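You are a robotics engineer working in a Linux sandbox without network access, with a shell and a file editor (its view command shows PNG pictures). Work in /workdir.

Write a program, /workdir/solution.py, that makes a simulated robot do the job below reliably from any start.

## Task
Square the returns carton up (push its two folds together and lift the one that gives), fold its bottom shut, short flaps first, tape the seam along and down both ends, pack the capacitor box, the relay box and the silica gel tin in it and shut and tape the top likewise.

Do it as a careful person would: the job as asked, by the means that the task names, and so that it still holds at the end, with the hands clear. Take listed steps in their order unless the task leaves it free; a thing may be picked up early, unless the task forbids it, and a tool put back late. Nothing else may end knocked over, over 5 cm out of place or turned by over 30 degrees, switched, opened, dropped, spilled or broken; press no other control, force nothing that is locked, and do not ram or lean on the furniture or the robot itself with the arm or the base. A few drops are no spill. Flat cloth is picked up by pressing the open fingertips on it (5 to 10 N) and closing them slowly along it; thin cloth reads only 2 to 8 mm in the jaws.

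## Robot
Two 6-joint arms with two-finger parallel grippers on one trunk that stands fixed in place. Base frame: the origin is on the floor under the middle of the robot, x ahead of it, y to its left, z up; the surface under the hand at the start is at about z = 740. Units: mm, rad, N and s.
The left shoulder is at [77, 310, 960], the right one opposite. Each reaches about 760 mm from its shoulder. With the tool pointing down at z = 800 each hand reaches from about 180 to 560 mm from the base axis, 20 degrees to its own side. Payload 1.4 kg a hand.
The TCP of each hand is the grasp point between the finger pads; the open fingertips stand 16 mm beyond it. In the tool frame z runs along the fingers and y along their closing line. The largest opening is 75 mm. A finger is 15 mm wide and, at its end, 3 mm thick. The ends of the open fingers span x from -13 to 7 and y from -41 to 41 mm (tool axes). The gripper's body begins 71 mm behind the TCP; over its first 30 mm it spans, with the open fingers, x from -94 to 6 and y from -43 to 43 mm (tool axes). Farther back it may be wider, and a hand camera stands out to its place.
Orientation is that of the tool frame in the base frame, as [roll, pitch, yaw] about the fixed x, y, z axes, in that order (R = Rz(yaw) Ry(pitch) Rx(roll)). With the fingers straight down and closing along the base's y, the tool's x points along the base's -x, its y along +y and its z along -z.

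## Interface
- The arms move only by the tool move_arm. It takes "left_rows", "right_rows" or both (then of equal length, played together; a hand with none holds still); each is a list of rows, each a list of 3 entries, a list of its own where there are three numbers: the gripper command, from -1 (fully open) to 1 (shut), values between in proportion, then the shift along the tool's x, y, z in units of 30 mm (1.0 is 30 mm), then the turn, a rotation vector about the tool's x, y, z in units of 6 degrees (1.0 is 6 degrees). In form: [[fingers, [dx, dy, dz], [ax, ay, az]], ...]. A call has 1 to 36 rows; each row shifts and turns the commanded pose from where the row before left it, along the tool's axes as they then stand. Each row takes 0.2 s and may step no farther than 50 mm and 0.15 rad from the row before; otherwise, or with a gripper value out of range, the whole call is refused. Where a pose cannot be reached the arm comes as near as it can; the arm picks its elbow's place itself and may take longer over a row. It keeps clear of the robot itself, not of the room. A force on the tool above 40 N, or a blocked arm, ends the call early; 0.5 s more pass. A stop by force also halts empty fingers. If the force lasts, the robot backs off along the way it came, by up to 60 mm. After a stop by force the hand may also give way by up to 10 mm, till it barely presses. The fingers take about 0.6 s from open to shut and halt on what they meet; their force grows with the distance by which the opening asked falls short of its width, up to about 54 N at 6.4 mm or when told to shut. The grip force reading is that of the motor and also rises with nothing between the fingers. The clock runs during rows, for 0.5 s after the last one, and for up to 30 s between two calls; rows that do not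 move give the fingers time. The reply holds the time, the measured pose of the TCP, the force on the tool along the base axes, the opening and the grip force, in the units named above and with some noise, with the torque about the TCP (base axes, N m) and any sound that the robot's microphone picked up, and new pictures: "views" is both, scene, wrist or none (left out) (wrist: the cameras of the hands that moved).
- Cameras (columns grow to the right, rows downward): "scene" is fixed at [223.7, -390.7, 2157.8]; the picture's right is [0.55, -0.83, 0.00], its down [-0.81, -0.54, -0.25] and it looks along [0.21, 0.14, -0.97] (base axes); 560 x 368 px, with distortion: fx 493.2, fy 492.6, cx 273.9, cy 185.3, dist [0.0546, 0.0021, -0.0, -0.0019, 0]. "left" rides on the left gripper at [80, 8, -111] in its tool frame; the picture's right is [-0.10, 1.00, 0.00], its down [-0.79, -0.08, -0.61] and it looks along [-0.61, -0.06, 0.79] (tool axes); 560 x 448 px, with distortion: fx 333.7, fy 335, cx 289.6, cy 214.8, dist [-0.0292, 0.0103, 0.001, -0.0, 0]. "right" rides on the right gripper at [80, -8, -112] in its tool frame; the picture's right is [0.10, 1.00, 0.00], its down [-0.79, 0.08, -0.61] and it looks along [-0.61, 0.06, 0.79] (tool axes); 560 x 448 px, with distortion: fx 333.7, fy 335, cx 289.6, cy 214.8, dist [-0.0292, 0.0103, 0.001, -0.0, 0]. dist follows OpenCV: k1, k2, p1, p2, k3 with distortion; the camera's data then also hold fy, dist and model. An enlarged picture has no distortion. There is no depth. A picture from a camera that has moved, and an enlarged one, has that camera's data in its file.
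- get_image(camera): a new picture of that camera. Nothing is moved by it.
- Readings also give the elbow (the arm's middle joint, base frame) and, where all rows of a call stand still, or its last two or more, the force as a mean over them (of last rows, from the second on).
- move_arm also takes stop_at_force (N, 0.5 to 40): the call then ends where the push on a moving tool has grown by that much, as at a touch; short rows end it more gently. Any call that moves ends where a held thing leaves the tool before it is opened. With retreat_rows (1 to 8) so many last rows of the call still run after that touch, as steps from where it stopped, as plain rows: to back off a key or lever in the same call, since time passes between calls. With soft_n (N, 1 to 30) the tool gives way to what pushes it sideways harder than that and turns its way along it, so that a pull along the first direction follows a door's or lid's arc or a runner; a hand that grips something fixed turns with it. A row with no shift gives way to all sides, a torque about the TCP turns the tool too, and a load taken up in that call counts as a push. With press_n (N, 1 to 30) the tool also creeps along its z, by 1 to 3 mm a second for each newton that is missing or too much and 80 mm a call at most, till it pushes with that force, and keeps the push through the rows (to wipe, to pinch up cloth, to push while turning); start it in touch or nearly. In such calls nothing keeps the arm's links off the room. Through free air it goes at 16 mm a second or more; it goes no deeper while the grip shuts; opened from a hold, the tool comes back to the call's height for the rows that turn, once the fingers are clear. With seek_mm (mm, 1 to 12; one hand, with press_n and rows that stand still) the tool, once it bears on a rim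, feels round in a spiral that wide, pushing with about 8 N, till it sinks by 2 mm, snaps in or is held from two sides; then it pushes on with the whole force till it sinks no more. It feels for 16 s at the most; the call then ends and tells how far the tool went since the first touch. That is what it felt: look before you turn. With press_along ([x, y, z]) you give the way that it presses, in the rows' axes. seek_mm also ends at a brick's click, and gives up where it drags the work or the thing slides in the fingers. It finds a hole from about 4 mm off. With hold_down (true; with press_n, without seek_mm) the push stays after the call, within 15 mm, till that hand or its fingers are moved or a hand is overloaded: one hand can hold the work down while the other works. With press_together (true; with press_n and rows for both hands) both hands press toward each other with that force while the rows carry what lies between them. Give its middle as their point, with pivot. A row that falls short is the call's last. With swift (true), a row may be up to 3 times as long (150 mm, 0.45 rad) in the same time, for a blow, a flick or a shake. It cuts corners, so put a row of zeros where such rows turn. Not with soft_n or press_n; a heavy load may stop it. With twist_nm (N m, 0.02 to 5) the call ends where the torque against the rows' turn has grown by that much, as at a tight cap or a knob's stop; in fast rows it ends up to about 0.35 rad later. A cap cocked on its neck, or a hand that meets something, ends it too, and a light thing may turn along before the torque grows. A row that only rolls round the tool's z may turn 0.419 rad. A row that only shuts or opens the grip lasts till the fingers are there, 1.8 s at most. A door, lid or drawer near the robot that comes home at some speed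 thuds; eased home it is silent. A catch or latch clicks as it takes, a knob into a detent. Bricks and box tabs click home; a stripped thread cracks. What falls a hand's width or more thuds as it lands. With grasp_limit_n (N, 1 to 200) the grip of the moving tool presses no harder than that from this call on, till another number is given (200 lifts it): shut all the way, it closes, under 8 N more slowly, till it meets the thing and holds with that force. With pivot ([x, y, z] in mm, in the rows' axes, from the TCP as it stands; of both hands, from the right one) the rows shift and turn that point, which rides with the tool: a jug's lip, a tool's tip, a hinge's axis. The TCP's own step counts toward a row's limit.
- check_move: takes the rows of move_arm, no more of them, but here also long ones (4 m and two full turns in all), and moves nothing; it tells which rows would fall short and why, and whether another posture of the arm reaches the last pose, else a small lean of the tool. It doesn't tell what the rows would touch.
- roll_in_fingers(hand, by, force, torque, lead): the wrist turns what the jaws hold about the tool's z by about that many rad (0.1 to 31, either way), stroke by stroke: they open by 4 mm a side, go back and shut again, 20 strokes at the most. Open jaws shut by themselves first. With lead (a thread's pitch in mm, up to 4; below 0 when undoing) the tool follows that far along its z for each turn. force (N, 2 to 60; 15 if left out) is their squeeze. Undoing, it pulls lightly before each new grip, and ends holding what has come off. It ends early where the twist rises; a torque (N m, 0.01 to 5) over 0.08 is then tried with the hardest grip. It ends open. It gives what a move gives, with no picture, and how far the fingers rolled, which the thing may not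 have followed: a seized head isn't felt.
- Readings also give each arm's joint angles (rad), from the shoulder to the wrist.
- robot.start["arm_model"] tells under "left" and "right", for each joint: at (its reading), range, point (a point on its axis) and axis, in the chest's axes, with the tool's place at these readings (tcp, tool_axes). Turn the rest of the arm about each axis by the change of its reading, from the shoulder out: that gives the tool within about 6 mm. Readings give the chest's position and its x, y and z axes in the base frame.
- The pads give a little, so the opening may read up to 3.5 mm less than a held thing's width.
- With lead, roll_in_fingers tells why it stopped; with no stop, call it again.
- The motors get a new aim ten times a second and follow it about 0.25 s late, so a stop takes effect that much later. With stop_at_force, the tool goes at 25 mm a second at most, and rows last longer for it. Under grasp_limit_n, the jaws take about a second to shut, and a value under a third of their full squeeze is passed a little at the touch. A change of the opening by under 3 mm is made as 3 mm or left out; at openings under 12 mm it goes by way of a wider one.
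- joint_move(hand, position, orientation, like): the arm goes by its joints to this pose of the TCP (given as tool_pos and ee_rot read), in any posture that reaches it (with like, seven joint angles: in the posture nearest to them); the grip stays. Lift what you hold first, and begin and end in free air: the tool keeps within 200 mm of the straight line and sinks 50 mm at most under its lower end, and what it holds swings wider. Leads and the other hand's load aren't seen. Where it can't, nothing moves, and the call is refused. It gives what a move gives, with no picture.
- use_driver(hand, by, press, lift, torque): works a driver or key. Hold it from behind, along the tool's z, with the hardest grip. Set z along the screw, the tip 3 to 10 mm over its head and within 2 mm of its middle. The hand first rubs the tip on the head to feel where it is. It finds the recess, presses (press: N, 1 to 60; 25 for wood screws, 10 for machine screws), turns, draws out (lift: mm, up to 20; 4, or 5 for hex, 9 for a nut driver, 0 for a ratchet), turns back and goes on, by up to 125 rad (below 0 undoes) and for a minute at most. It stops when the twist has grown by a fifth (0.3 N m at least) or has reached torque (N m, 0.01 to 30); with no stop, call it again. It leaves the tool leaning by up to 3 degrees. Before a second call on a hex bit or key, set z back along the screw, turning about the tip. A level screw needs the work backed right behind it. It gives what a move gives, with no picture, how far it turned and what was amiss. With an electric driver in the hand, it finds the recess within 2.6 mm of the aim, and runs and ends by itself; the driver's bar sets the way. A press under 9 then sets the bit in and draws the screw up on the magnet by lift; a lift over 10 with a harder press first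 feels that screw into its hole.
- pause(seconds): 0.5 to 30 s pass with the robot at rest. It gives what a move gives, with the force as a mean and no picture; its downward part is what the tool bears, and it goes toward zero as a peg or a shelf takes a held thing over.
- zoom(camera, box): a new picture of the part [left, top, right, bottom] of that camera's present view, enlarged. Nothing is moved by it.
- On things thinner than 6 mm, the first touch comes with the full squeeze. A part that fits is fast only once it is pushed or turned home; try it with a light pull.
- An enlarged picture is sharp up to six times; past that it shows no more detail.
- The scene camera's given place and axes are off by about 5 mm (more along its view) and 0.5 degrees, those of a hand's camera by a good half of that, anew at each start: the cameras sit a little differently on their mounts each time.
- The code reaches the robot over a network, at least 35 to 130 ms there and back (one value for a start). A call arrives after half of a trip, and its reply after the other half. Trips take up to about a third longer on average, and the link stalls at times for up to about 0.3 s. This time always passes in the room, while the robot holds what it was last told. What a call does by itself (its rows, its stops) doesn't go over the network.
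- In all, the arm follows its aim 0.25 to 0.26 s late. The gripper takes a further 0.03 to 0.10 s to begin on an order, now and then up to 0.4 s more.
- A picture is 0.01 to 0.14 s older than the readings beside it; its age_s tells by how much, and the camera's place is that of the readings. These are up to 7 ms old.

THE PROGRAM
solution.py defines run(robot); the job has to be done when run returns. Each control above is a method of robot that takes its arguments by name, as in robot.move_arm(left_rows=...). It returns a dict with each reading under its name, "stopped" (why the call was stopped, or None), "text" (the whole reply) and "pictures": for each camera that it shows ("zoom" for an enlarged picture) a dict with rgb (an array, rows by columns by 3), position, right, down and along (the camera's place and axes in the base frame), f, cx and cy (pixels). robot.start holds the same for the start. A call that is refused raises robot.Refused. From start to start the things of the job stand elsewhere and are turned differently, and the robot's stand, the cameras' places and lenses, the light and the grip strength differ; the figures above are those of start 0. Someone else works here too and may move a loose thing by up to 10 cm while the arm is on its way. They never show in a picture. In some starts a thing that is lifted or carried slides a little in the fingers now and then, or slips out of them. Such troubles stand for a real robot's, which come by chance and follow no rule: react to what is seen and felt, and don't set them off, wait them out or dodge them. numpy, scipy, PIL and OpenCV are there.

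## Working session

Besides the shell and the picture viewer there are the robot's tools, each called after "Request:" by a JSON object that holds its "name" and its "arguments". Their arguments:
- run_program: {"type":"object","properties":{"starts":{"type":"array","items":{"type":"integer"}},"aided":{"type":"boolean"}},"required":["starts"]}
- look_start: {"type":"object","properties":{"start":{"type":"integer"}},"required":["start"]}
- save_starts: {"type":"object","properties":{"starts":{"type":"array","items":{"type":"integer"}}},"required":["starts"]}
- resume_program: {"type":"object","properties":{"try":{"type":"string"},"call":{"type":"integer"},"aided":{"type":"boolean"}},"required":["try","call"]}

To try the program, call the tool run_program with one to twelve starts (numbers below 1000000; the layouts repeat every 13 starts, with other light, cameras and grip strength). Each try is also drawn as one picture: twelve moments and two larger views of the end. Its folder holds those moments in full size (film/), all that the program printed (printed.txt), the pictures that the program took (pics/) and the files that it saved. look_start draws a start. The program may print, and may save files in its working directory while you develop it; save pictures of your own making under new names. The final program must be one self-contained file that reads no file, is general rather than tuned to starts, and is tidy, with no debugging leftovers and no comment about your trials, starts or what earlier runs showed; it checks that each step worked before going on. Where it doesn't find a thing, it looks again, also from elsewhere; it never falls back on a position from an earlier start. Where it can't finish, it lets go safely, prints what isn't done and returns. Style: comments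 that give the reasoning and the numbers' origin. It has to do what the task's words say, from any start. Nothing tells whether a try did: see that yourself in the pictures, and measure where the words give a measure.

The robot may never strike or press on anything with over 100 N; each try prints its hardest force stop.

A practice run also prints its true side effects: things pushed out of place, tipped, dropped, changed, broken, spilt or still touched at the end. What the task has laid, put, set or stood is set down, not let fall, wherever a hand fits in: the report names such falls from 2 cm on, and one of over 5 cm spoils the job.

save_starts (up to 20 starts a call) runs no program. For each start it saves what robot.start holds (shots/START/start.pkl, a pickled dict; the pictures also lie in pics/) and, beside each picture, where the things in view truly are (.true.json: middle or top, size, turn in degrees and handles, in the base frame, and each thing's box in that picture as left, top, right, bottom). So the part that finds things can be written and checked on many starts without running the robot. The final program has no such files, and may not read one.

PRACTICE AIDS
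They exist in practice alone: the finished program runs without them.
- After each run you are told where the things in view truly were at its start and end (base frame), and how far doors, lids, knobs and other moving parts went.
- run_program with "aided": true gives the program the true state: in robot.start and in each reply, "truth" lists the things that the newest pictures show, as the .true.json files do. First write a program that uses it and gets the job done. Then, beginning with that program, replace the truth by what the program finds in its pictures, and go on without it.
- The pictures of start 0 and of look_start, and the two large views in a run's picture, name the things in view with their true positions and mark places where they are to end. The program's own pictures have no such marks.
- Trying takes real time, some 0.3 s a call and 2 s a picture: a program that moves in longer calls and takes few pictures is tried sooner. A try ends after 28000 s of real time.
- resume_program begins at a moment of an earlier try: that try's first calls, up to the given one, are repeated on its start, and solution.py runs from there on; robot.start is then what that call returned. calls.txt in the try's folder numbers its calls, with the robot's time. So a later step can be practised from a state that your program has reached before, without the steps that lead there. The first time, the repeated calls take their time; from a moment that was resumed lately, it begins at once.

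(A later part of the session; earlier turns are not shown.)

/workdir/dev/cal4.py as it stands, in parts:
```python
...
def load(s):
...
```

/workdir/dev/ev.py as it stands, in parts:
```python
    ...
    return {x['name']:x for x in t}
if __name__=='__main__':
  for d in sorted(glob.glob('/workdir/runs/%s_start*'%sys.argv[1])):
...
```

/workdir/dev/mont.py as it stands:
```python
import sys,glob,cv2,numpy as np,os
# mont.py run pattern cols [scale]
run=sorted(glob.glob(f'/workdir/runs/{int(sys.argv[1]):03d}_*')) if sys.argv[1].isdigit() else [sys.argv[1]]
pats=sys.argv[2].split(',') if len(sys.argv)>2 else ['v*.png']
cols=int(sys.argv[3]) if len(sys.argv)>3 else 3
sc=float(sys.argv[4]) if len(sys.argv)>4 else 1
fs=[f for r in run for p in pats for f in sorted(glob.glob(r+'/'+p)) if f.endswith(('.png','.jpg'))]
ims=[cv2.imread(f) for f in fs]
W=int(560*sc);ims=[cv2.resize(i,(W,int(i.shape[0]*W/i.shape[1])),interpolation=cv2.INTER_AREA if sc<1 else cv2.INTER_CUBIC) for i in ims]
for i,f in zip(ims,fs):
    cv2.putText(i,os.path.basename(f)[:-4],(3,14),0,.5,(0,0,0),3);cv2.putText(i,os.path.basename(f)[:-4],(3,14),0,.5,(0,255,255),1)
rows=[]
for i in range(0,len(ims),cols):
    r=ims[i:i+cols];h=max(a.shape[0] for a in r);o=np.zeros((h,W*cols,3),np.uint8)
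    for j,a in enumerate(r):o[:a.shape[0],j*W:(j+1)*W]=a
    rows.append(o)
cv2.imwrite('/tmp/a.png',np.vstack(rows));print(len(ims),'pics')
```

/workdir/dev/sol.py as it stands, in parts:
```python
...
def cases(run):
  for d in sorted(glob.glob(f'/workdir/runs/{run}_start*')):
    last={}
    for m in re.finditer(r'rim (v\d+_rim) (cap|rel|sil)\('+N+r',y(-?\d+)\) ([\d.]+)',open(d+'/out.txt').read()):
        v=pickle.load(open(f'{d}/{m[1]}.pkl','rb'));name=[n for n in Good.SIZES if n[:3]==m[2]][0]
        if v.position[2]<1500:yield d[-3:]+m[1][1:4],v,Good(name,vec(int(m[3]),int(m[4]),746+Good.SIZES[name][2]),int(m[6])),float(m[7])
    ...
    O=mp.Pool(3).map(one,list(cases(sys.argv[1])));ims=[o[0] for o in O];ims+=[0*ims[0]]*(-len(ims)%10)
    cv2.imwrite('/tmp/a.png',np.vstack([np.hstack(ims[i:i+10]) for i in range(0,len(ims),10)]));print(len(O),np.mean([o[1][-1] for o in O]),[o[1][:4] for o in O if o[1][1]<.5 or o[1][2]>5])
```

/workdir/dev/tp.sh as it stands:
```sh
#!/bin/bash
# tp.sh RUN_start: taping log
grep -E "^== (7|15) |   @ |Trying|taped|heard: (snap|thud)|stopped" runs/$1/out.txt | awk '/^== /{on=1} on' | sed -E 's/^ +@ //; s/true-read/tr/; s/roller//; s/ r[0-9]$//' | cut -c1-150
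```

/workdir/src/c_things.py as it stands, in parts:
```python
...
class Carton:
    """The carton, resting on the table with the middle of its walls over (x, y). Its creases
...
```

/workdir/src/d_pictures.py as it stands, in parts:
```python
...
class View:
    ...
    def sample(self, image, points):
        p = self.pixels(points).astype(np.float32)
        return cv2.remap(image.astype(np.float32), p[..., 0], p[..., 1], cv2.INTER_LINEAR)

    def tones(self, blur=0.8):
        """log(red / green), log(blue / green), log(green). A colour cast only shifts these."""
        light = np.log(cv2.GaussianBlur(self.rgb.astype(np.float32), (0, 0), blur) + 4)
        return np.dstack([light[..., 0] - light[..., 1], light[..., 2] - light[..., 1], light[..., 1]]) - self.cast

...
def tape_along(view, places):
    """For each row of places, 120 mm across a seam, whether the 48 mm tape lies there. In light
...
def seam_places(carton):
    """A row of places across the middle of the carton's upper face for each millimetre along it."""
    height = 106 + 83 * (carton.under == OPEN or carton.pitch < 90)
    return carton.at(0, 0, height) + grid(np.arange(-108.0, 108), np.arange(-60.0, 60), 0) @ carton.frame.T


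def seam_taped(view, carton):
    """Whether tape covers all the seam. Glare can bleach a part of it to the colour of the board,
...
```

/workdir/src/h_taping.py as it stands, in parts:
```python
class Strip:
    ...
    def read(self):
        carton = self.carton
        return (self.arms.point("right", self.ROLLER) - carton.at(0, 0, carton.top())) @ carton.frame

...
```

```bash
cd /workdir; cat src/h_taping.py
```

```text
class Strip:
    """Lays one strip of tape, with the gun in the right hand. Stations are (u, height, swing): the place of
    the roller's axis from the middle of the carton's top, and how far the handle leans to the left.
    The roller's radius is 12 mm."""
    ROLLER = TAPING.in_tool(Gun.ROLLER)
    WEIGHTS = (TAPING.in_tool(vec(15, -8, 0)), 4), (vec(-44, 0, -70), 4)  # the gun and the hand
    # Tape sticks within some 13 mm of the seam and from 4 N on. Where it does not, these are tried: (aside, harder).
    SEARCH = (-10, 0.6), (10, 0.6), (-20, 1.0), (20, 1.0), (0, 1.6)

    def __init__(self, job, carton):
        self.job, self.arms, self.carton = job, job.arms, carton
        self.error = vec(0, 0, 0)  # where the roller is read to be, less where it is on the carton
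        self.trim = self.free = vec(0, 0, 0)  # what the command needs beyond that; what it needs in free air
        self.begun = False

    def pose(self, u, height, swing, force=0 * X):
        carton = self.carton
        R = carton.frame @ turn(Y, -swing * DEG) @ np.c_[-Z, X, -Y] @ TAPING.axes
        where = carton.at(*(vec(u, 0, carton.top() + height) + self.error + self.trim))
        return place("right", R, self.ROLLER, where, carton.frame @ force, self.WEIGHTS)

    def read(self):
        carton = self.carton
        return (self.arms.point("right", self.ROLLER) - carton.at(0, 0, carton.top())) @ carton.frame

    def go(self, *stations, step=8):
        """Gives by how much the roller falls short of the last station."""
        self.arms.move(*[{"right": self.pose(*station)} for station in stations], step=step, settle=2)
        self.job.mind_gun()
        u, height = stations[-1][:2]
        return vec(u, 0, height) + self.error - self.read()

    def lift(self, *stations, step=8):
        """Goes on through free air."""
        self.trim = vec(self.free[0], self.trim[1], self.free[2])
        self.go(*stations, step=step)

    def press(self, normal, newtons, station, pull=1.2):
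        """Goes to a station on a face, against the tape's pull. The soft wrist trails and strays, which is made
        up for as it goes. Returns False if the roller has dropped off the face."""
        short = self.go((*station, -newtons * normal + pull * np.cross(normal, Y)))
        depth = short @ normal
        if depth > 10 and pull > 0 and not MOCK:
            return False
        self.job.expect(MOCK or np.abs(short).max() < 40, "the roller has lost its way on the carton")
        self.trim = np.clip(self.trim + vec(0.5, 0.8, 0.5) * (short - depth * normal), -25, 25)
        self.error -= 0.7 * depth * normal * (not MOCK)
        return True

    def roll(self, normal, newtons, stations):
        """Rolls along a face. While the tape sticks, it is heard to rip off the roll every 20 mm; where it falls
        silent, the roller goes back and tries anew. Gives where the face ended under it, if it did."""
        sounds, search, aside, harder = self.arms.sounds, list(self.SEARCH), 0, 0
        heard, lost, i, mark = 0, 0, 1, self.read()
        while i < len(stations):
            rips, before = sounds.count("rip"), self.read()
            if not self.press(normal, newtons + harder, stations[i]):
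                return before
            if sounds.count("rip") > rips or MOCK:
                if i >= lost:
                    search, aside = list(self.SEARCH), 0
                heard, mark = i, self.read()
            elif np.linalg.norm(self.read() - mark) > 27 and search:
                by, harder = search.pop(0)
                lost, i = max(lost, i), max(heard - 1, 0)
                u, height, swing = stations[i]
                here = self.read() - self.error + 14 * normal
                self.lift((here[0], here[2], swing))
                self.error[1] += by - aside
                aside = by
                self.go((u + 14 * normal[0], height + 14 * normal[2], swing))
                self.touch_down(normal, newtons + harder, stations[i])
                mark = self.read()
            i += 1

    def touch_down(self, normal, newtons, station):
        self.begun = True
        for share in (0.7, 1):
            self.press(normal, share * newtons, station, pull=0)

    def first_part(self, boxes):
        """Up the right end and along the seam to near its middle."""
        self.arms.travel({"right": self.pose(172, -66, -8)}, boxes)
        self.trim = self.free = self.go((172, -68, -8))
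        self.carton, aside = self.job.eyes.off_seam(self.carton, self.arms.point("right", self.ROLLER))
        self.error[1] = self.read()[1] - aside
        self.job.expect(abs(self.error[1]) < 32, "the tape gun has turned in the fingers")
        self.go((146, -68, -8))
        # Much more than 5 N would push the carton from under the left hand.
        self.touch_down(X, 4.8, (136, -68, -8))
        self.roll(X, 4.8, [(136, height, -8) for height in range(-68, -7, 12)])
        self.lift((134, 10, -6, -2.5 * X), (126, 22, -3, -1.5 * X), (112, 23, 0, -1.2 * X))
        self.touch_down(Z, 5, (112, 12, 2))
        self.job.expect(self.roll(Z, 5, [(112, 12, 2)] + [(u, 12, 8) for u in (90, 68, 46, 25)]) is None, "the roller has left the carton")
        self.press(Z, 6, (25, 12, 8), pull=-0.5)

    def second_part(self):
        """On along the seam and down the left end."""
        way = [(u, 12, np.interp(u, (-112, 0), (52, 12))) for u in (25, 0, -25, -50, -72, -94, *range(-112, -190, -10))]
        # The roller drops off the far edge when its axis is 4 to 14 mm beyond, which tells where that edge is.
        edge = vec(-129, 0, 0) if MOCK else self.roll(Z, 5, way)
        self.job.expect(edge is not None and abs(edge[0] + 129) < 50, "the roller has left the carton")
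        self.error[0] = edge[0] + 129
        self.lift((-150, -6, 52, -1.2 * Z), (-142, -8, 52, -1.2 * Z))
        self.touch_down(-X, 4.6, (-136, -9, 52))
        self.roll(-X, 4.8, [(-136, height, 52) for height in (-9, -22, -34, -46, -58, -67)])

    def break_off(self):
        """Drawn away by some 10 cm, the tape snaps."""
        u, _, height = self.read() - self.error
        if u > 0:
            self.lift((u + 25, height + 20, 0), (u + 45, 45, 5), (250, 45, 12), step=12)
        else:
            self.lift((u - 34, height + 10 + 30 * (u > -125), 45), (-215, max(height, 0) + 10, 32), (-205, 55, 22), step=12)
        return u


class Taping(Bench):
    """Handles the tape gun."""

    def take_gun(self, grasp, newtons=200):
        arms = self.arms
        arms.travel({"right": self.gun.pose(grasp, 70)}, self.boxes(), {"right": -0.6})
        view = self.eyes.from_hand("right")
        # The camera looks along the gun at a slant, so that its height has to be fitted too.
        gun, misfit = fit_outline(view, red_mask(view), self.gun, dict(x=4, y=4, yaw=2, up=3))
        self.expect(misfit < 0.45 and gun.near(self.gun, 45, 20), "the tape gun is not where it was")
        self.gun = gun = gun.moved(up=np.clip(gun.centre[2] - TABLE_Z - 31, -2, 8))
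        self.gun_home = self.gun_home or gun
        arms.move({"right": gun.pose(grasp, 50)}, step=15)
        self.expect(arms.move({"right": gun.pose(grasp, 10)}, step=5, stop_at_force=14) or MOCK, "a finger came down on the tape gun")
        arms.move({"right": gun.pose(grasp)}, step=5)
        arms.fingers({"right": 1}, 4 if newtons > 20 else 7, grasp_limit_n=newtons)
        self.mind_gun()

    def lift_gun(self, grasp):
        self.take_gun(grasp)
        self.held["right"], self.arms.load["right"] = (self.gun, grasp), grasp.balls()
        self.arms.move({"right": self.gun.pose(grasp, 28)}, step=8)
        self.mind_gun()

    def mind_gun(self):
        self.expect(17 < self.arms.width("right") < 27, "the tape gun is not in the hand")  # its handle is 21 mm thick

    def put_gun(self, gun, grasp):
        arms = self.arms
        arms.move({"right": gun.pose(grasp, -3)}, step=5)
        arms.fingers({"right": -0.6})
        self.held.pop("right", None)
        arms.load["right"], self.gun = NOTHING, gun
        arms.move({"right": gun.pose(grasp, 70)})

    def flip_gun(self):
        """Pinched lightly by its handle, the gun pivots between the pads. It is raised until it hangs head down,
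        and laid down the other way. The hand turns with it, which takes it past the upright."""
        def poses(gun, facing, stations):
            return [{"right": (gun.at(vec(ahead - 100, -17, up - 2)), gun.axes @ Grasp(tilt, facing).axes)} for ahead, up, tilt in stations]

        self.take_gun(Grasp(-28, 1, along=-100), 11)
        self.arms.move(*poses(self.gun, 1, ((35, 130, -30), (150, 262, -32))), step=14)
        self.mind_gun()
        # The head, 250 mm from the pads, stays where it meets the table.
        arc = [(250 - 250 * np.cos(angle * DEG), 250 * np.sin(angle * DEG), 0.6 * angle + 10) for angle in range(75, -1, -15)]
        self.arms.move(*poses(FLIP_TO, -1, [(250, 268, 66), *arc]), step=12)
        self.put_gun(FLIP_TO, Grasp(10, -1, along=-100))

    def drag_gun(self):
        """Where the handle is out of reach, the fingertips press on the roll and draw the gun nearer."""
        arms, hub = self.arms, self.gun.at(Gun.HUB)
        way = GUN_READY.at(Gun.HUB) - hub
        way *= min(1, 170 / np.linalg.norm(way))
        bearing = np.arctan2(*(hub - shoulder("right"))[1::-1]) / DEG
        options = list(itertools.product((0, 20, 38), range(20, 81, 10), (90, -90, 45, -45, 0)))

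        def poses(option, up=0.0):
            inward, lean, roll = option
            return [tip("right", down(bearing, lean, 0, roll), hub + inward * unit(way) + share * way + (height + up) * Z, -force * Z)
                    for share, height, force in ((0, 35, 0), (0, 0, 0), (0, 0, 10), (1, 0, 10), (1, 0, -5), (1, 40, -5))]

        option = arms.easiest("right", options, lambda option: poses(option)[:2], self.boxes(), 1, 3)
        arms.travel({"right": poses(option)[0]}, self.boxes(), {"right": 1})
        up = arms.land("right", hub[2], 60) - hub[2]
        print("   grip", option, up)
        if up > -20:
            arms.move(*[{"right": pose} for pose in poses(option, up)[2:]], step=10)

    def carry_gun(self, goal):
        """Moves the gun to a goal, lying on its side and just clear of the table. Where one grasp does not reach
        all the way, the gun is set down and taken anew. After a fall it may have to be drawn nearer or turned over."""
        options = vec(*itertools.product(range(-45, 46, 15), (-1, 1), range(-20, 21, 10)))
        for _ in range(9):
            gun = self.gun
            if gun.near(goal, 25, 10):
                return
            if gun.near(FLIP_FROM, 25, 10):
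                self.flip_gun()
                self.find_gun()
                continue
            # Where the plate is up, it covers the root of the handle.
            grasps = [Grasp(*option, -62 if gun.side > 0 else -88) for option in options]
            way, boxes = gun.way_to(goal if gun.side > 0 else FLIP_FROM), self.table.tall + self.carton.boxes()
            gaps = [box_gaps((place.at(Gun.BALLS[:, :3]), Gun.BALLS[:, 3]), boxes).min() for place in way]
            rooms = [self.arms.room("right", *stack(place.pose(grasp, up) for grasp in grasps), boxes + place.boxes()[:2], -0.6)
                     .clip(max=gap - min(gaps[0], 0) + 12) for place, gap in zip(way, gaps) for up in (0, 70)]
            rooms = np.minimum.accumulate(rooms)[1::2].clip(max=12)
            # The hand's camera sees the gun best when the fingers lean toward its head.
            worth = (rooms > 0) * (np.arange(len(way))[:, None] + 1) * 10 + rooms - np.abs(options - vec(25, -1, 0)) @ vec(0.05, 1, 0.2)
            last, best = np.unravel_index(worth.argmax(), worth.shape)
            print("   grip", options[best], last, rooms[last, best])
            if last and rooms[last, best] > 0:
                self.lift_gun(grasps[best])
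                self.arms.move(*[{"right": place.pose(grasps[best], 28)} for place in self.gun.way_to(way[last])], step=15)
                self.mind_gun()
                self.put_gun(way[last], grasps[best])
            else:
                self.drag_gun()
                self.find_gun()
        raise Trouble("the tape gun cannot be brought to its place")

    def return_gun(self):
        self.carry_gun(self.gun_home)
        self.find_gun()
        self.expect(self.gun.near(self.gun_home, 32, 15), "the tape gun is not back in its place")

    def taped(self):
        """Whether tape covers the seam and runs down both ends. A full tail is 60 mm long;
        those of the top run into those of the bottom."""
        seam = seam_taped(self.look(), self.carton)
        tails = [self.eyes.tail(hand, self.carton, self.boxes()) for hand in HANDS]
        print("      taped", seam, tails)
        return MOCK or seam and min(tails) > (88 if self.carton.under == SHUT else 44)

    def hold_down(self, place, orientations, grip, stations):
        """The left hand presses on the carton's top, through stations (height, force). It gives the poses
        that take it off again. The soft wrist gives way at a slant, so the command has to move along that
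        slant while the force grows or wanes; else the fingertips would take the carton along."""
        arms, carton = self.arms, self.carton

        def poses(R, top=carton.at(*place, carton.top()), stations=stations):
            return [tip("left", R, top + height * Z, -force * Z) for height, force in stations]

        R = arms.easiest("left", orientations, poses, [], grip, 5)
        return poses(R), lambda: poses(R, arms.point("left"), ((0, -6), (45, -6)))

    def tape(self):
        """The left hand presses the long flaps shut, astride the seam, while the right one tapes. Once the
        tape holds them, it leaves the seam to the roller and holds the carton down beside it."""
        arms, shut = self.arms, self.carton.flaps == SHUT
        if shut and self.taped():
            return
        self.bring(TAPE_SPOTS)
        self.carry_gun(GUN_READY)
        carton = self.carton
        stations = ((75, -9), (4, -9), (4, 20)) if shut else ((85, 0), (45, 0), (20, 6), (5, 16), (2, 20))
        astride, leave = self.hold_down((-35, 0), [down(carton.yaw - 90, lean) for lean in (44, 50, 56, 62)], -1, stations)
        arms.travel({"left": astride[0]}, self.boxes(), {"left": -0.25 if shut else -1})
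        self.expect(self.still_there(), "the carton has been moved")
        arms.move(*[{"left": pose} for pose in astride[1:-1]], step=6)
        arms.grip["left"] = -0.25  # nearer to the seam, the fingertips have more leverage
        arms.move({"left": astride[-1]}, step=3, settle=2)
        height = arms.point("left")[2] - TABLE_Z - carton.top()
        self.expect(MOCK or -12 < height < 17 and self.still_there(20), "the flaps do not go flat")
        self.lift_gun(TAPING)
        strip, boxes = Strip(self, carton.but(flaps=SHUT)), self.others() + carton.but(flaps=SHUT).boxes()
        rips = arms.sounds.count("rip")
        try:
            strip.first_part(boxes)
            self.expect(MOCK or arms.sounds.count("rip") > rips + 3, "the tape does not stick")
            self.carton = strip.carton
            orientations = [down(carton.yaw - 90, lean, -30) for lean in (38, 45, 52, 59)]
            beside, leave_beside = self.hold_down((-75, 66), orientations, 1, ((45, -9), (2, -9), (2, 17)))
            arms.move(*[{"left": pose} for pose in leave()], step=8)
            arms.fingers({"left": 1})
            leave = leave_beside
            arms.move(*[{"left": pose} for pose in beside], step=8, settle=2)
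            strip.second_part()
        finally:
            # While the tape still joins the gun to the carton, the left hand must not let go.
            at_left = strip.begun and arms.width("right") > 17 and strip.break_off() <= 0
            arms.move(*[{"left": pose} for pose in leave()], step=8)
            if at_left:
                self.eyes.make_way(carton.outline(), boxes, ["left"])
                strip.go((-120, 75, 22), (40, 70, 12), (190, 45, 12), step=25)
        arms.travel({"right": self.gun.pose(TAPING, 28)}, boxes)
        self.mind_gun()
        self.put_gun(self.gun, TAPING)
        self.expect(self.taped(), "the tape does not cover the seam and both ends")
```

```bash
cd /workdir; grep -h "taped" runs/101_start*/out.txt | tr '\n' ';' | sed 's/ \+/ /g; s/np.int64//g'; echo; dev/tp.sh 101_start117 | cut -c1-150 | head -48
```

```text
 taped True [59, 54]; taped True [58, 60]; taped True [102, 104]; taped True [58, 56]; taped False [58, 61]; taped False [58, 61]; taped False [58, 63]; taped False [58, 64]; taped False [58, 63]; taped False [58, 62]; taped False [59, 61]; taped True [60, 0]; taped True [56, 63]; taped True [58, 58]; taped True [103, 105]; taped True [57, 59]; taped True [103, 103]; taped False [58, 54]; taped False [59, 54]; taped False [59, 37]; taped False [59, 56]; taped False [58, 54]; taped False [58, 54]; taped False [58, 55]; taped False [58, 55]; taped False [59, 54]; taped True [58, 60]; taped True [104, 105]; taped True [59, 56]; taped True [104, 103]; taped True [58, 59]; taped True [104, 106]; taped True [56, 56]; taped True [100, 105];
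== 7 tape the bottom call=195 t=450 real=842 cpu=47
[172,-68,-8] sh [7,1,-7] F [3,1,0] t [0,0,0] e [0,0,0] rip 0 [154 6 -57] tr[-18 15 4] sw-11 tilt-1 skew2 C[-7 10] y-1
[146,-68,-8] sh [-2,-1,1] F [3,0,2] t [7,1,-7] e [0,0,0] rip 0 [136 6 -63] tr[-18 13 5] sw-11 tilt-1 skew3 C[-6 9] y-1
[136,-68,-8] sh [-8,-5,-2] F [6,0,1] t [7,1,-7] e [0,0,0] rip 0 [138 10 -63] tr[-12 12 3] sw-8 tilt-2 skew3 C[-6 9] y-1
[136,-68,-8] sh [-1,-2,-5] F [5,-1,2] t [7,-4,-8] e [6,0,0] rip 0 [136 8 -58] tr[-13 13 5] sw-10 tilt-2 skew2 C[-6 9] y-1
[136,-56,-8] sh [-1,-2,-2] F [4,1,-1] t [7,-6,-10] e [7,0,0] rip 0 [137 8 -50] tr[-12 14 4] sw-10 tilt-2 skew1 C[-6 9] y-1
[136,-44,-8] sh [0,1,-2] F [5,0,-1] t [7,-7,-11] e [7,0,0] rip 1 [137 5 -38] tr[-12 14 4] sw-10 tilt-2 skew1 C[-6 9] y-1
[136,-32,-8] sh [0,1,-1] F [3,0,-1] t [7,-7,-12] e [7,0,0] rip 2 [137 5 -26] tr[-12 14 4] sw-10 tilt-2 skew1 C[-6 9] y-1
[136,-20,-8] sh [0,-1,-1] F [3,0,0] t [7,-6,-13] e [7,0,0] rip 3 [137 5 -14] tr[-12 12 5] sw-10 tilt-2 skew4 C[-6 9] y-1
[136,-8,-8] sh [0,-1,-1] F [2,-1,-2] t [7,-7,-13] e [7,0,0] rip 3 [137 5 -3] tr[-12 12 4] sw-10 tilt-2 skew4 C[-6 9] y-1
[112,23,0] sh [14,8,1] F [1,1,2] t [7,-7,-7] e [7,0,0] rip 3 [93 -3 26] tr[-17 13 4] sw-5 tilt-1 skew2 C[-6 9] y-1
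[112,12,2] sh [3,10,2] F [1,0,6] t [7,-7,-7] e [7,0,0] rip 4 [106 -5 14] tr[-16 13 3] sw-1 tilt-0 skew1 C[-6 9] y-1
[112,12,2] sh [-2,1,1] F [-1,-2,4] t [8,1,-7] e [7,0,-1] rip 4 [110 5 14] tr[-16 14 4] sw-0 tilt-1 skew1 C[-6 9] y-1
[90,12,8] sh [0,-7,-1] F [2,-1,4] t [7,1,-7] e [7,0,-2] rip 5 [86 11 15] tr[-17 12 4] sw5 tilt-2 skew2 C[-6 9] y-1
[68,12,8] sh [0,-1,0] F [3,1,6] t [7,-4,-7] e [7,0,-1] rip 6 [64 1 15] tr[-17 9 4] sw5 tilt-1 skew5 C[-6 9] y-1
[46,12,8] sh [0,1,0] F [1,-1,7] t [7,-5,-7] e [7,0,-1] rip 7 [42 -1 15] tr[-17 9 4] sw5 tilt-1 skew5 C[-6 9] y-1
[25,12,8] sh [1,1,0] F [2,1,6] t [7,-4,-7] e [7,0,-1] rip 8 [21 -1 15] tr[-16 8 3] sw6 tilt-1 skew3 C[-6 9] y-1
[25,12,8] sh [-6,1,0] F [-1,-1,4] t [7,-4,-7] e [7,0,-1] rip 8 [26 -1 14] tr[-18 10 3] sw7 tilt-1 skew3 C[-6 9] y-1
[0,12,12] sh [5,-2,-1] F [1,1,6] t [4,-3,-7] e [7,0,-1] rip 9 [-9 -1 15] tr[-17 6 3] sw9 tilt-1 skew5 C[-6 9] y-1
[-25,12,21] sh [3,-4,-2] F [0,-1,4] t [7,-5,-7] e [7,0,0] rip 10 [-31 1 15] tr[-15 7 1] sw18 tilt-2 skew3 C[-6 9] y-1
[-50,12,30] sh [3,-3,-2] F [1,2,6] t [9,-7,-7] e [7,0,1] rip 11 [-56 -1 15] tr[-15 6 0] sw27 tilt-2 skew4 C[-6 9] y-1
[-72,12,38] sh [2,-1,-1] F [-1,0,7] t [10,-10,-7] e [7,0,2] rip 12 [-73 -2 15] tr[-12 7 1] sw35 tilt-3 skew3 C[-6 9] y-1
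[-94,12,46] sh [-1,2,0] F [2,0,7] t [11,-11,-7] e [7,0,3] rip 13 [-92 -7 15] tr[-12 6 0] sw43 tilt-2 skew4 C[-6 9] y-1
[-112,12,52] sh [-6,2,0] F [0,-1,7] t [11,-9,-7] e [7,0,3] rip 14 [-106 -4 15] tr[-12 8 0] sw50 tilt-2 skew3 C[-6 9] y-1
[-122,12,52] sh [-3,2,0] F [1,-1,7] t [8,-7,-7] e [7,0,3] rip 14 [-119 -5 14] tr[-13 8 -1] sw50 tilt-2 skew3 C[-6 9] y-1
[-132,12,52] sh [16,1,23] F [1,-1,-1] t [6,-6,-7] e [7,0,3] rip 14 [-150 -5 -11] tr[-15 6 -3] sw45 tilt-1 skew4 C[-6 9] y-1
[-142,-8,52] sh [4,2,8] F [-3,1,1] t [7,-6,-7] e [17,0,3] rip 14 [-139 -5 -16] tr[-17 7 -3] sw49 tilt-1 skew4 C[-6 9] y-1
[-136,-9,52] sh [-2,3,1] F [-3,1,1] t [7,-6,-7] e [17,0,3] rip 15 [-137 -2 -10] tr[-18 10 -3] sw50 tilt-2 skew-1 C[3 16] y3
[-136,-9,52] sh [-6,3,-1] F [-4,-1,-1] t [7,-3,-6] e [19,0,3] rip 15 [-136 -2 -8] tr[-16 12 -3] sw50 tilt-2 skew-3 C[9 21] y5
[-136,-22,52] sh [-2,-2,1] F [-6,-1,2] t [7,-1,-7] e [23,0,3] rip 16 [-137 3 -24] tr[-19 12 -4] sw49 tilt-2 skew-3 C[9 21] y5
[-136,-34,52] sh [0,-1,1] F [-6,1,1] t [7,-3,-6] e [25,0,3] rip 16 [-138 2 -36] tr[-19 12 -4] sw49 tilt-2 skew-2 C[9 21] y5
[-136,-46,52] sh [-1,-1,0] F [-5,-1,2] t [7,-4,-6] e [25,0,3] rip 17 [-137 2 -47] tr[-19 11 -4] sw49 tilt-2 skew-2 C[9 21] y5
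[-136,-58,52] sh [0,-1,1] F [-6,-1,1] t [7,-5,-6] e [26,0,3] rip 17 [-137 2 -59] tr[-18 11 -3] sw49 tilt-2 skew-2 C[9 21] y5
[-136,-67,52] sh [0,-1,1] F [-5,-2,1] t [7,-5,-5] e [26,0,3] rip 17 [-138 2 -69] tr[-19 12 -4] sw49 tilt-2 skew-2 C[10 20] y5
   | heard: snap
[-205,55,22] sh [-9,11,3] F [-1,0,0] t [7,-6,-7] e [26,0,3] rip 17 [-198 -11 53] tr[-17 4 -2] sw21 tilt0 skew-4 C[10 20] y5
[190,45,12] sh [-1,6,1] F [-2,-1,-1] t [7,-6,-7] e [26,0,3] rip 17 [190 -30 41] tr[-16 17 -6] sw10 tilt-0 skew-3 C[10 20] y5
      taped False [58, 61]
Trying to tape the bottom: the tape does not cover the seam and both ends.
      taped False [58, 61]
[172,-68,-8] sh [5,0,-7] F [1,1,1] t [0,0,0] e [0,0,0] rip 17 [155 6 -58] tr[-19 15 3] sw-11 tilt-1 skew2 C[-7 9] y0
[146,-68,-8] sh [-2,1,1] F [3,1,1] t [5,0,-7] e [0,0,0] rip 17 [138 2 -67] tr[-17 13 2] sw-10 tilt-1 skew2 C[-7 10] y-0
[136,-68,-8] sh [-8,-4,-2] F [6,0,2] t [5,0,-7] e [0,0,0] rip 17 [136 7 -63] tr[-15 13 3] sw-9 tilt-2 skew1 C[-7 10] y-0
[136,-68,-8] sh [-2,-2,-3] F [3,0,0] t [5,-3,-8] e [6,0,0] rip 17 [138 5 -63] tr[-12 13 1] sw-9 tilt-2 skew1 C[-7 10] y-0
[136,-56,-8] sh [0,-1,-3] F [6,1,1] t [5,-5,-9] e [7,0,0] rip 18 [137 5 -51] tr[-12 13 2] sw-10 tilt-2 skew1 C[-7 10] y-0
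[136,-44,-8] sh [0,-1,-1] F [3,-1,-1] t [5,-5,-11] e [7,0,0] rip 18 [135 6 -40] tr[-14 14 3] sw-10 tilt-2 skew1 C[-7 10] y-0
[136,-32,-8] sh [0,0,0] F [3,-1,-1] t [5,-6,-12] e [7,0,0] rip 19 [138 3 -30] tr[-11 12 2] sw-10 tilt-2 skew2 C[-7 10] y-0
[136,-20,-8] sh [0,0,-1] F [4,0,-1] t [5,-6,-12] e [7,0,0] rip 20 [138 4 -18] tr[-12 13 1] sw-10 tilt-2 skew1 C[-7 10] y-0
```

```bash
cd /workdir; ls runs/101_start117/*.jpg | sed 's/.*\///' | tail -n +22 | tr '\n' ' '; echo; ls runs/101_start121/*tip.jpg | sed 's/.*\///'| tr '\n' ' '; sed -n '/^def tape_along/,/^def flap_angle/p' src/d_pictures.py | head -40; sed -n '/^def colours/,/^def red_mask/p' src/d_pictures.py
```

```text
v022_fit.jpg v023_fit.jpg v024_fit.jpg v025_fit.jpg v026_fit.jpg v027_fit.jpg v028_fit.jpg v029_fit.jpg v030_fit.jpg v031_fit.jpg v032_tip.jpg v033_fit.jpg v034_tip.jpg v035_tip.jpg v036_fit.jpg v037_fit.jpg v038_fit.jpg v039_tip.jpg v040_tip.jpg v041_fit.jpg v042_fit.jpg v043_fit.jpg v044_fit.jpg v045_fit.jpg v046_fit.jpg v047_tip.jpg v048_fit.jpg v049_tip.jpg v050_tip.jpg v051_fit.jpg v052_fit.jpg v053_fit.jpg v054_tip.jpg v055_tip.jpg v056_fit.jpg v057_fit.jpg v058_fit.jpg v059_fit.jpg v060_fit.jpg v061_fit.jpg v062_tip.jpg v063_fit.jpg v064_tip.jpg v065_tip.jpg v066_fit.jpg v067_fit.jpg v068_fit.jpg v069_tip.jpg v070_tip.jpg v071_fit.jpg v072_fit.jpg v073_fit.jpg v074_fit.jpg v075_fit.jpg v076_fit.jpg v077_fit.jpg v078_fit.jpg v079_fit.jpg v080_tip.jpg v081_tip.jpg v082_fit.jpg v083_fit.jpg v084_fit.jpg v085_fit.jpg v086_fit.jpg v087_tip.jpg v088_fit.jpg v089_tip.jpg v090_tip.jpg 
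v051_tip.jpg v053_tip.jpg v054_tip.jpg v058_tip.jpg v059_tip.jpg v066_tip.jpg v068_tip.jpg v069_tip.jpg v083_tip.jpg v084_tip.jpg v089_tip.jpg v091_tip.jpg v092_tip.jpg v099_tip.jpg v100_tip.jpg v107_tip.jpg v109_tip.jpg v110_tip.jpg v116_tip.jpg v117_tip.jpg v122_tip.jpg v124_tip.jpg v125_tip.jpg def tape_along(view, places):
    """For each row of places, 120 mm across a seam, whether the 48 mm tape lies there. In light
    and in shade it is redder than the board, by 0.75 and more in log(red / blue)."""
    red, blue, _ = np.moveaxis(view.sample(view.tones(), places), -1, 0)
    board = np.median((red - blue)[:, np.r_[:25, -25:0]])
    print("      tape", round(board, 2), np.sort(red - blue, 1)[::10, -36].round(1))
    return (red - blue > board + 0.42).sum(1) > 35


def seam_places(carton):
    """A row of places across the middle of the carton's upper face for each millimetre along it."""
    height = 106 + 83 * (carton.under == OPEN or carton.pitch < 90)
    return carton.at(0, 0, height) + grid(np.arange(-108.0, 108), np.arange(-60.0, 60), 0) @ carton.frame.T


def seam_taped(view, carton):
    """Whether tape covers all the seam. Glare can bleach a part of it to the colour of the board,
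    but where tape is missing the seam shows as a line that is darker by some 0.5."""
    places = seam_places(carton)
    taped, light = tape_along(view, places), view.sample(view.tones()[..., 2], places)
    no_line = light[:, 42:78].min(1) > np.median(light, 1) - 0.17
    return taped.mean() > 0.3 and (taped | no_line).mean() > 0.95


def pitch_of(view, carton):
    """Which way up the carton is once its bottom is taped; its outline is much the same each way.
    It shows the tape, a wall that is evenly lit, or its shaded inside."""
    if tape_along(view, seam_places(carton.but(pitch=-90))).mean() > 0.3:
        return -90
    face = carton.at(0, -30 * (carton.pitch == 0), 183) + grid(np.arange(-100.0, 101, 4), np.arange(-64.0, 65, 4), 0) @ carton.frame.T
    low, high = np.percentile(view.sample(view.tones()[..., 2], face), (8, 92))
    print("      face", round(low, 2), round(high, 2))
    return 0 if low > -0.35 and high - low < 0.25 else 90


def board_edge(view):
    """Pixels along the outline of the flat carton in a hand's picture, where strong light bleaches
    the board to a pale yellow. Only those count that lie on a sharp edge and on the convex hull."""
    tones = view.tones()
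    red, blue, light = np.moveaxis(tones, -1, 0)
def colours(view):
    """Masks of the tan board and of the orange tape."""
    red, blue, _ = np.moveaxis(view.tones(), -1, 0)
    scarlet = (red > 0.2) & (blue > -0.45 * red - 0.08)
    orange = (red > 0.15) & (blue < -0.68) & (red < -0.62 * blue)
    return (red > 0.01) & (blue < -0.2) & ~scarlet & ~orange, orange


def board_mask(view):
    """The carton's board, with any tape on it."""
    return np.logical_or(*colours(view))


def red_mask(view):
```

```bash
cd /workdir; export OMP_NUM_THREADS=1; cat > dev/seam.py <<'E'
from ev import *
def cases(run):
  for d in sorted(glob.glob(f'/workdir/runs/{run}_start*')):
    L=open(d+'/out.txt').read().split('\n');v=c=None;n=0
    for l in L:
        m=re.match(r' +fit (v\d+_fit) C\((-?\d+),(-?\d+),y(-?\d+),p(-?\d+),s(\d+)',l)
        if m:f=m
        if l.startswith('== '):step=int(l.split()[1]);n=0
        if l.startswith('  look'):v=f
        if l.startswith('      taped'):
            n+=1
            if n>2:continue
            c=Carton(int(v[2]),int(v[3]),int(v[4]),pitch=90,skew=int(v[6]),flaps=SHUT,under=SHUT if step>10 else OPEN)
            yield d[-3:]+f'.{step}',pickle.load(open(f'{d}/{v[1]}.pkl','rb')),c,l.split()[1]
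if __name__=='__main__':
  ims=[];import io,contextlib
  for run in sys.argv[1:]:
   for tag,v,c,res in cases(run):
    P=seam_places(c);im=np.uint8(v.sample(v.rgb[:,:,::-1],P));r,b,l=np.moveaxis(v.sample(v.tones(),P),-1,0)
    with contextlib.redirect_stdout(io.StringIO()):t=tape_along(v,P);ok=seam_taped(v,c)
    im=np.ascontiguousarray(im);im[t,:3]=(0,255,0);im[l[:,42:78].min(1)<=np.median(l,1)-0.17,-3:]=(255,0,0)
    cv2.putText(im,f'{tag} {"TF"[not ok]}',(5,12),0,.42,(0,0,0),1);ims.append(im)
  ims+=[0*ims[0]]*(-len(ims)%12);cv2.imwrite('/tmp/a.png',np.vstack([np.hstack(ims[i:i+12]) for i in range(0,len(ims),12)]))
E
python3 dev/seam.py 101
```

```text
(no output)
```

View /tmp/a.png

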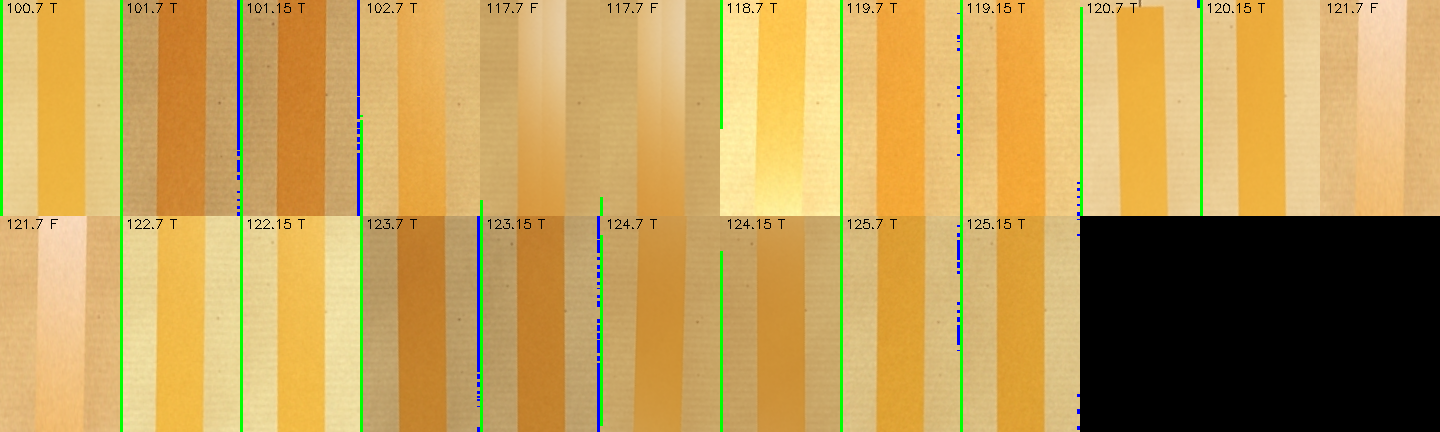

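```bash
cd /workdir; dev/tp.sh 101_start120 | cut -c1-130 | sed -n '16,40p'; grep -n -B8 "taped True \[57" runs/101_start120/out.txt | grep -o "v[0-9]*_fit"; ls runs/101_start120/*tip.jpg
```

```text
[46,12,8] sh [-1,-2,0] F [3,1,7] t [5,-5,-6] e [4,0,3] rip 8 [46 -6 15] tr[-7 12 -1] sw7 tilt-2 skew4 C[-2 21] y0
[25,12,8] sh [-1,1,0] F [3,1,7] t [5,-7,-6] e [4,0,3] rip 9 [23 -9 15] tr[-9 12 0] sw7 tilt-2 skew3 C[-2 21] y0
[25,12,8] sh [-6,2,0] F [0,0,6] t [4,-6,-6] e [4,0,4] rip 9 [25 -9 15] tr[-12 13 0] sw7 tilt-2 skew2 C[-2 21] y0
[0,12,12] sh [4,-3,-1] F [1,1,6] t [1,-5,-6] e [4,0,3] rip 10 [-9 -7 15] tr[-10 10 -2] sw10 tilt-2 skew3 C[-1 20] y0
[-25,12,21] sh [5,-3,-1] F [1,2,6] t [3,-7,-6] e [4,0,4] rip 11 [-34 -9 15] tr[-8 8 -2] sw19 tilt-2 skew3 C[-1 20] y0
[-50,12,30] sh [3,-2,-1] F [1,1,5] t [6,-10,-6] e [4,0,5] rip 12 [-57 -10 15] tr[-9 8 -3] sw28 tilt-3 skew2 C[-1 20] y0
[-72,12,38] sh [3,-1,0] F [1,1,8] t [8,-11,-6] e [4,0,6] rip 13 [-78 -12 14] tr[-8 7 -3] sw35 tilt-3 skew3 C[-1 20] y0
[-94,12,46] sh [-2,1,0] F [0,0,5] t [9,-12,-6] e [4,0,6] rip 14 [-95 -15 14] tr[-7 7 -3] sw44 tilt-2 skew4 C[-1 20] y0
[-112,12,52] sh [-6,5,0] F [1,0,8] t [8,-11,-6] e [4,0,5] rip 14 [-107 -20 13] tr[-7 5 -4] sw52 tilt-1 skew3 C[-1 20] y0
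[-122,12,52] sh [-5,4,0] F [2,-1,6] t [5,-7,-6] e [4,0,5] rip 14 [-119 -18 13] tr[-7 5 -4] sw52 tilt-1 skew3 C[-1 20] y0
[-132,12,52] sh [23,-1,27] F [1,-1,-1] t [3,-5,-6] e [4,0,5] rip 14 [-158 -14 -15] tr[-8 4 -5] sw45 tilt-1 skew4 C[-1 20] y0
[-142,-8,52] sh [3,1,10] F [-2,1,1] t [6,-5,-6] e [16,0,5] rip 14 [-139 -16 -19] tr[-11 5 -6] sw50 tilt-0 skew4 C[-1 20] y0
   | heard: snap, rip
[-136,-9,52] sh [-2,3,6] F [-4,1,1] t [6,-5,-6] e [16,0,5] rip 15 [-138 -13 -16] tr[-12 9 -6] sw50 tilt-1 skew-1 C[8 27] y4
[-136,-9,52] sh [-6,3,1] F [-5,-2,-1] t [6,-2,-3] e [17,0,5] rip 15 [-138 -13 -11] tr[-12 10 -6] sw51 tilt-1 skew-3 C[14 32] y6
[-136,-22,52] sh [-1,-1,3] F [-5,-2,2] t [6,0,-2] e [22,0,5] rip 16 [-137 -7 -26] tr[-12 9 -6] sw50 tilt-2 skew-5 C[14 32] y7
[-136,-34,52] sh [0,-1,1] F [-5,-1,2] t [6,-1,-1] e [23,0,5] rip 16 [-138 -7 -35] tr[-12 10 -6] sw49 tilt-2 skew-4 C[14 32] y7
[-136,-46,52] sh [0,0,1] F [-6,-1,2] t [6,-2,0] e [23,0,5] rip 17 [-137 -8 -48] tr[-12 10 -6] sw49 tilt-2 skew-4 C[14 32] y7
[-136,-58,52] sh [0,-1,0] F [-6,-1,2] t [6,-2,0] e [23,0,5] rip 17 [-137 -6 -59] tr[-11 11 -6] sw49 tilt-2 skew-4 C[14 32] y7
[-136,-67,52] sh [0,-1,1] F [-6,-2,2] t [6,-3,0] e [23,0,5] rip 17 [-136 -6 -67] tr[-11 11 -5] sw50 tilt-2 skew-4 C[14 32] y7
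   | heard: snap
[-205,55,22] sh [-8,7,6] F [-1,0,0] t [6,-4,-6] e [23,0,5] rip 17 [-201 -13 48] tr[-14 4 -6] sw21 tilt-0 skew-5 C[14 32] y7
[190,45,12] sh [-1,7,3] F [-3,0,0] t [6,-4,-6] e [23,0,5] rip 17 [186 -42 43] tr[-11 23 -4] sw9 tilt-1 skew-6 C[15 32] y7
      taped True [57, 59]
Trying to pack the relay box: the relay box is not where it was.
v031_fit
runs/101_start120/v030_tip.jpg
runs/101_start120/v032_tip.jpg
runs/101_start120/v033_tip.jpg
runs/101_start120/v078_tip.jpg
runs/101_start120/v080_tip.jpg
runs/101_start120/v081_tip.jpg
```

```bash
cd /workdir; grep -c "snap, rip\|rip, snap" runs/101_start*/out.txt | tr '\n' ' '; python3 dev/mont.py runs '101_start120/v031_fit.jpg,101_start120/v032_tip.jpg,101_start120/v033_tip.jpg' 3 0.9
```

```text
runs/101_start100/out.txt:0 runs/101_start101/out.txt:2 runs/101_start102/out.txt:0 runs/101_start117/out.txt:0 runs/101_start118/out.txt:0 runs/101_start119/out.txt:2 runs/101_start120/out.txt:3 runs/101_start121/out.txt:0 runs/101_start122/out.txt:2 runs/101_start123/out.txt:2 runs/101_start124/out.txt:2 runs/101_start125/out.txt:2 3 pics
```

View /tmp/a.png

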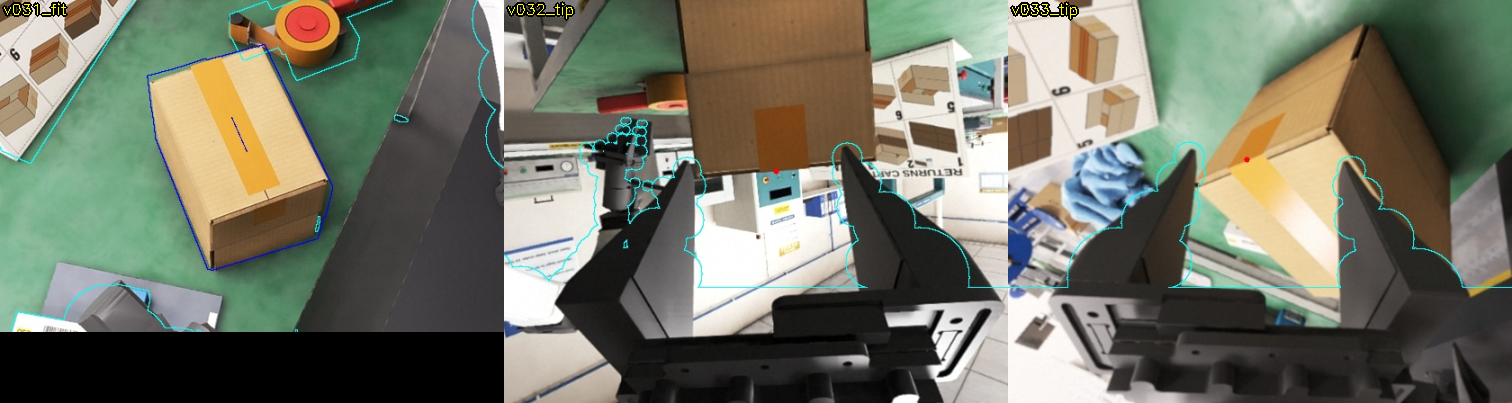

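```bash
cd /workdir; dev/tp.sh 101_start122 | cut -c1-130 | awk '/== 15/{f=1} f' | head -42; cat dev/tp.sh | head -5
```

```text
== 15 tape the top call=564 t=1133 real=1853 cpu=98
[172,-68,-8] sh [3,-1,-4] F [-1,0,2] t [0,0,0] e [0,0,0] rip 18 [161 0 -67] tr[-5 -1 -3] sw-10 tilt-1 skew2 C[4 1] y-0
[146,-68,-8] sh [-1,1,2] F [2,1,0] t [3,-1,-4] e [0,0,0] rip 18 [136 -2 -71] tr[-6 -1 -3] sw-11 tilt-1 skew1 C[5 0] y-0
[136,-68,-8] sh [-7,-6,-4] F [5,1,0] t [3,-1,-4] e [0,0,0] rip 19 [138 6 -67] tr[0 0 -3] sw-8 tilt-2 skew1 C[5 0] y-0
[136,-68,-8] sh [-1,-2,-4] F [2,0,1] t [3,-6,-5] e [5,0,0] rip 19 [139 2 -66] tr[2 -1 -3] sw-8 tilt-3 skew2 C[5 0] y-0
[136,-56,-8] sh [0,-1,-2] F [6,1,0] t [3,-7,-7] e [6,0,0] rip 20 [138 2 -57] tr[1 1 -4] sw-9 tilt-3 skew1 C[5 0] y-0
   | heard: snap, rip
[136,-44,-8] sh [0,-1,-1] F [5,1,0] t [3,-8,-8] e [6,0,0] rip 21 [138 1 -46] tr[1 0 -4] sw-9 tilt-3 skew1 C[5 0] y-0
[136,-32,-8] sh [0,0,-2] F [4,1,-1] t [3,-9,-8] e [6,0,0] rip 22 [137 1 -33] tr[0 0 -3] sw-10 tilt-3 skew1 C[5 0] y-0
[136,-20,-8] sh [0,0,1] F [4,1,-1] t [3,-9,-9] e [6,0,0] rip 22 [137 1 -24] tr[0 0 -3] sw-10 tilt-3 skew1 C[5 0] y-0
[136,-8,-8] sh [0,-1,-1] F [5,-1,0] t [3,-9,-9] e [6,0,0] rip 23 [138 2 -10] tr[2 1 -4] sw-9 tilt-3 skew0 C[5 0] y-0
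[112,23,0] sh [19,12,1] F [2,0,1] t [3,-10,-4] e [6,0,0] rip 23 [92 -12 20] tr[-2 0 -4] sw-5 tilt-1 skew0 C[5 0] y-0
[112,12,2] sh [5,6,-4] F [1,1,7] t [3,-10,-4] e [6,0,0] rip 24 [103 -7 15] tr[-4 -1 -2] sw-1 tilt-2 skew1 C[5 0] y-0
[112,12,2] sh [2,3,-1] F [-1,-2,5] t [6,-5,-4] e [6,0,2] rip 24 [107 -6 15] tr[-4 -4 -2] sw-1 tilt-1 skew3 C[5 0] y-0
[90,12,8] sh [3,-2,-1] F [3,2,5] t [7,-3,-4] e [6,0,3] rip 25 [84 0 14] tr[-4 -2 -3] sw5 tilt-1 skew0 C[5 0] y-0
[68,12,8] sh [1,1,0] F [1,1,5] t [8,-4,-4] e [6,0,4] rip 26 [64 -3 14] tr[-4 -3 -3] sw5 tilt-1 skew0 C[5 0] y-0
[46,12,8] sh [-1,-2,0] F [2,2,6] t [8,-3,-4] e [6,0,4] rip 27 [45 -2 15] tr[-3 -3 -2] sw5 tilt-1 skew2 C[5 0] y-0
[25,12,8] sh [1,2,0] F [1,1,4] t [8,-5,-4] e [6,0,4] rip 28 [21 -5 14] tr[-4 -3 -3] sw5 tilt-1 skew1 C[5 0] y-0
[25,12,8] sh [-7,3,0] F [0,-1,5] t [8,-3,-4] e [6,0,4] rip 28 [28 -4 15] tr[-4 0 -2] sw6 tilt-1 skew-0 C[5 0] y-0
[0,12,12] sh [4,-4,-1] F [2,1,6] t [4,-1,-4] e [6,0,4] rip 29 [-4 0 15] tr[0 -4 -3] sw10 tilt-1 skew3 C[5 0] y-0
[-25,12,21] sh [6,-4,-1] F [1,1,6] t [7,-4,-4] e [6,0,4] rip 30 [-33 -2 15] tr[-3 -5 -4] sw18 tilt-1 skew2 C[5 0] y-0
[-50,12,30] sh [1,-3,0] F [1,1,5] t [10,-7,-4] e [6,0,5] rip 31 [-50 -1 14] tr[1 -4 -4] sw28 tilt-2 skew2 C[5 0] y-0
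[-72,12,38] sh [2,-1,1] F [1,0,6] t [10,-9,-4] e [6,0,5] rip 32 [-72 -5 14] tr[2 -4 -3] sw35 tilt-2 skew2 C[6 1] y-0
[-94,12,46] sh [-3,1,1] F [1,-1,6] t [11,-10,-4] e [6,0,5] rip 33 [-87 -8 15] tr[4 -5 -2] sw45 tilt-1 skew1 C[6 1] y-0
[-112,12,52] sh [-6,2,1] F [0,1,8] t [9,-9,-4] e [6,0,4] rip 34 [-102 -8 14] tr[4 -4 -2] sw52 tilt-1 skew1 C[6 1] y-0
[-122,12,52] sh [-4,1,0] F [3,-1,8] t [7,-8,-4] e [6,0,3] rip 34 [-114 -6 13] tr[4 -4 -3] sw52 tilt-1 skew1 C[6 1] y-0
[-132,12,52] sh [21,0,22] F [1,0,-1] t [5,-7,-4] e [6,0,3] rip 34 [-151 -5 -12] tr[2 -4 -6] sw46 tilt-1 skew2 C[6 1] y-0
[-142,-8,52] sh [7,3,8] F [-1,1,0] t [3,-7,-4] e [17,0,3] rip 34 [-137 -6 -15] tr[2 -1 -4] sw51 tilt-1 skew2 C[7 0] y-0
[-136,-9,52] sh [9,0,5] F [-5,1,0] t [3,-7,-4] e [17,0,3] rip 35 [-138 -4 -15] tr[-3 -2 -5] sw49 tilt-2 skew1 C[7 0] y-0
[-136,-9,52] sh [3,2,-2] F [-4,1,-1] t [3,-7,-1] e [10,0,3] rip 35 [-136 -5 -7] tr[-1 -2 -5] sw50 tilt-2 skew0 C[7 0] y-0
[-136,-22,52] sh [1,2,0] F [-6,1,1] t [3,-5,-2] e [9,0,3] rip 36 [-138 -5 -24] tr[-3 -1 -6] sw50 tilt-2 skew0 C[7 0] y-0
[-136,-34,52] sh [1,0,-1] F [-5,0,2] t [3,-3,-2] e [8,0,3] rip 36 [-138 -3 -35] tr[-3 -2 -6] sw50 tilt-2 skew0 C[7 0] y-0
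[-136,-46,52] sh [0,0,1] F [-5,0,2] t [3,-3,-3] e [7,0,3] rip 37 [-137 -2 -47] tr[-1 -1 -5] sw50 tilt-2 skew0 C[7 0] y-0
   | heard: snap, rip
[-136,-58,52] sh [1,0,0] F [-5,0,4] t [3,-3,-2] e [7,0,3] rip 38 [-138 -2 -60] tr[-2 -1 -6] sw50 tilt-2 skew0 C[7 0] y-0
[-136,-67,52] sh [0,0,-1] F [-6,1,2] t [3,-4,-2] e [7,0,3] rip 39 [-137 -3 -67] tr[-1 -1 -5] sw50 tilt-2 skew0 C[7 0] y-0
   | heard: snap
[-205,55,22] sh [-6,2,1] F [0,0,-1] t [3,-3,-4] e [6,0,3] rip 39 [-203 -9 51] tr[-3 -5 -7] sw22 tilt0 skew1 C[7 0] y-0
[190,45,12] sh [-2,5,-1] F [-1,-1,-1] t [3,-3,-4] e [6,0,3] rip 39 [186 -10 44] tr[-6 -6 -5] sw9 tilt-0 skew3 C[7 0] y-0
      taped True [104, 105]
#!/bin/bash
# tp.sh RUN_start: taping log
grep -E "^== (7|15) |   @ |Trying|taped|heard: (snap|thud)|stopped" runs/$1/out.txt | awk '/^== /{on=1} on' | sed -E 's/^ +@ //; s/true-read/tr/; s/roller//; s/ r[0-9]$//' | cut -c1-150
```

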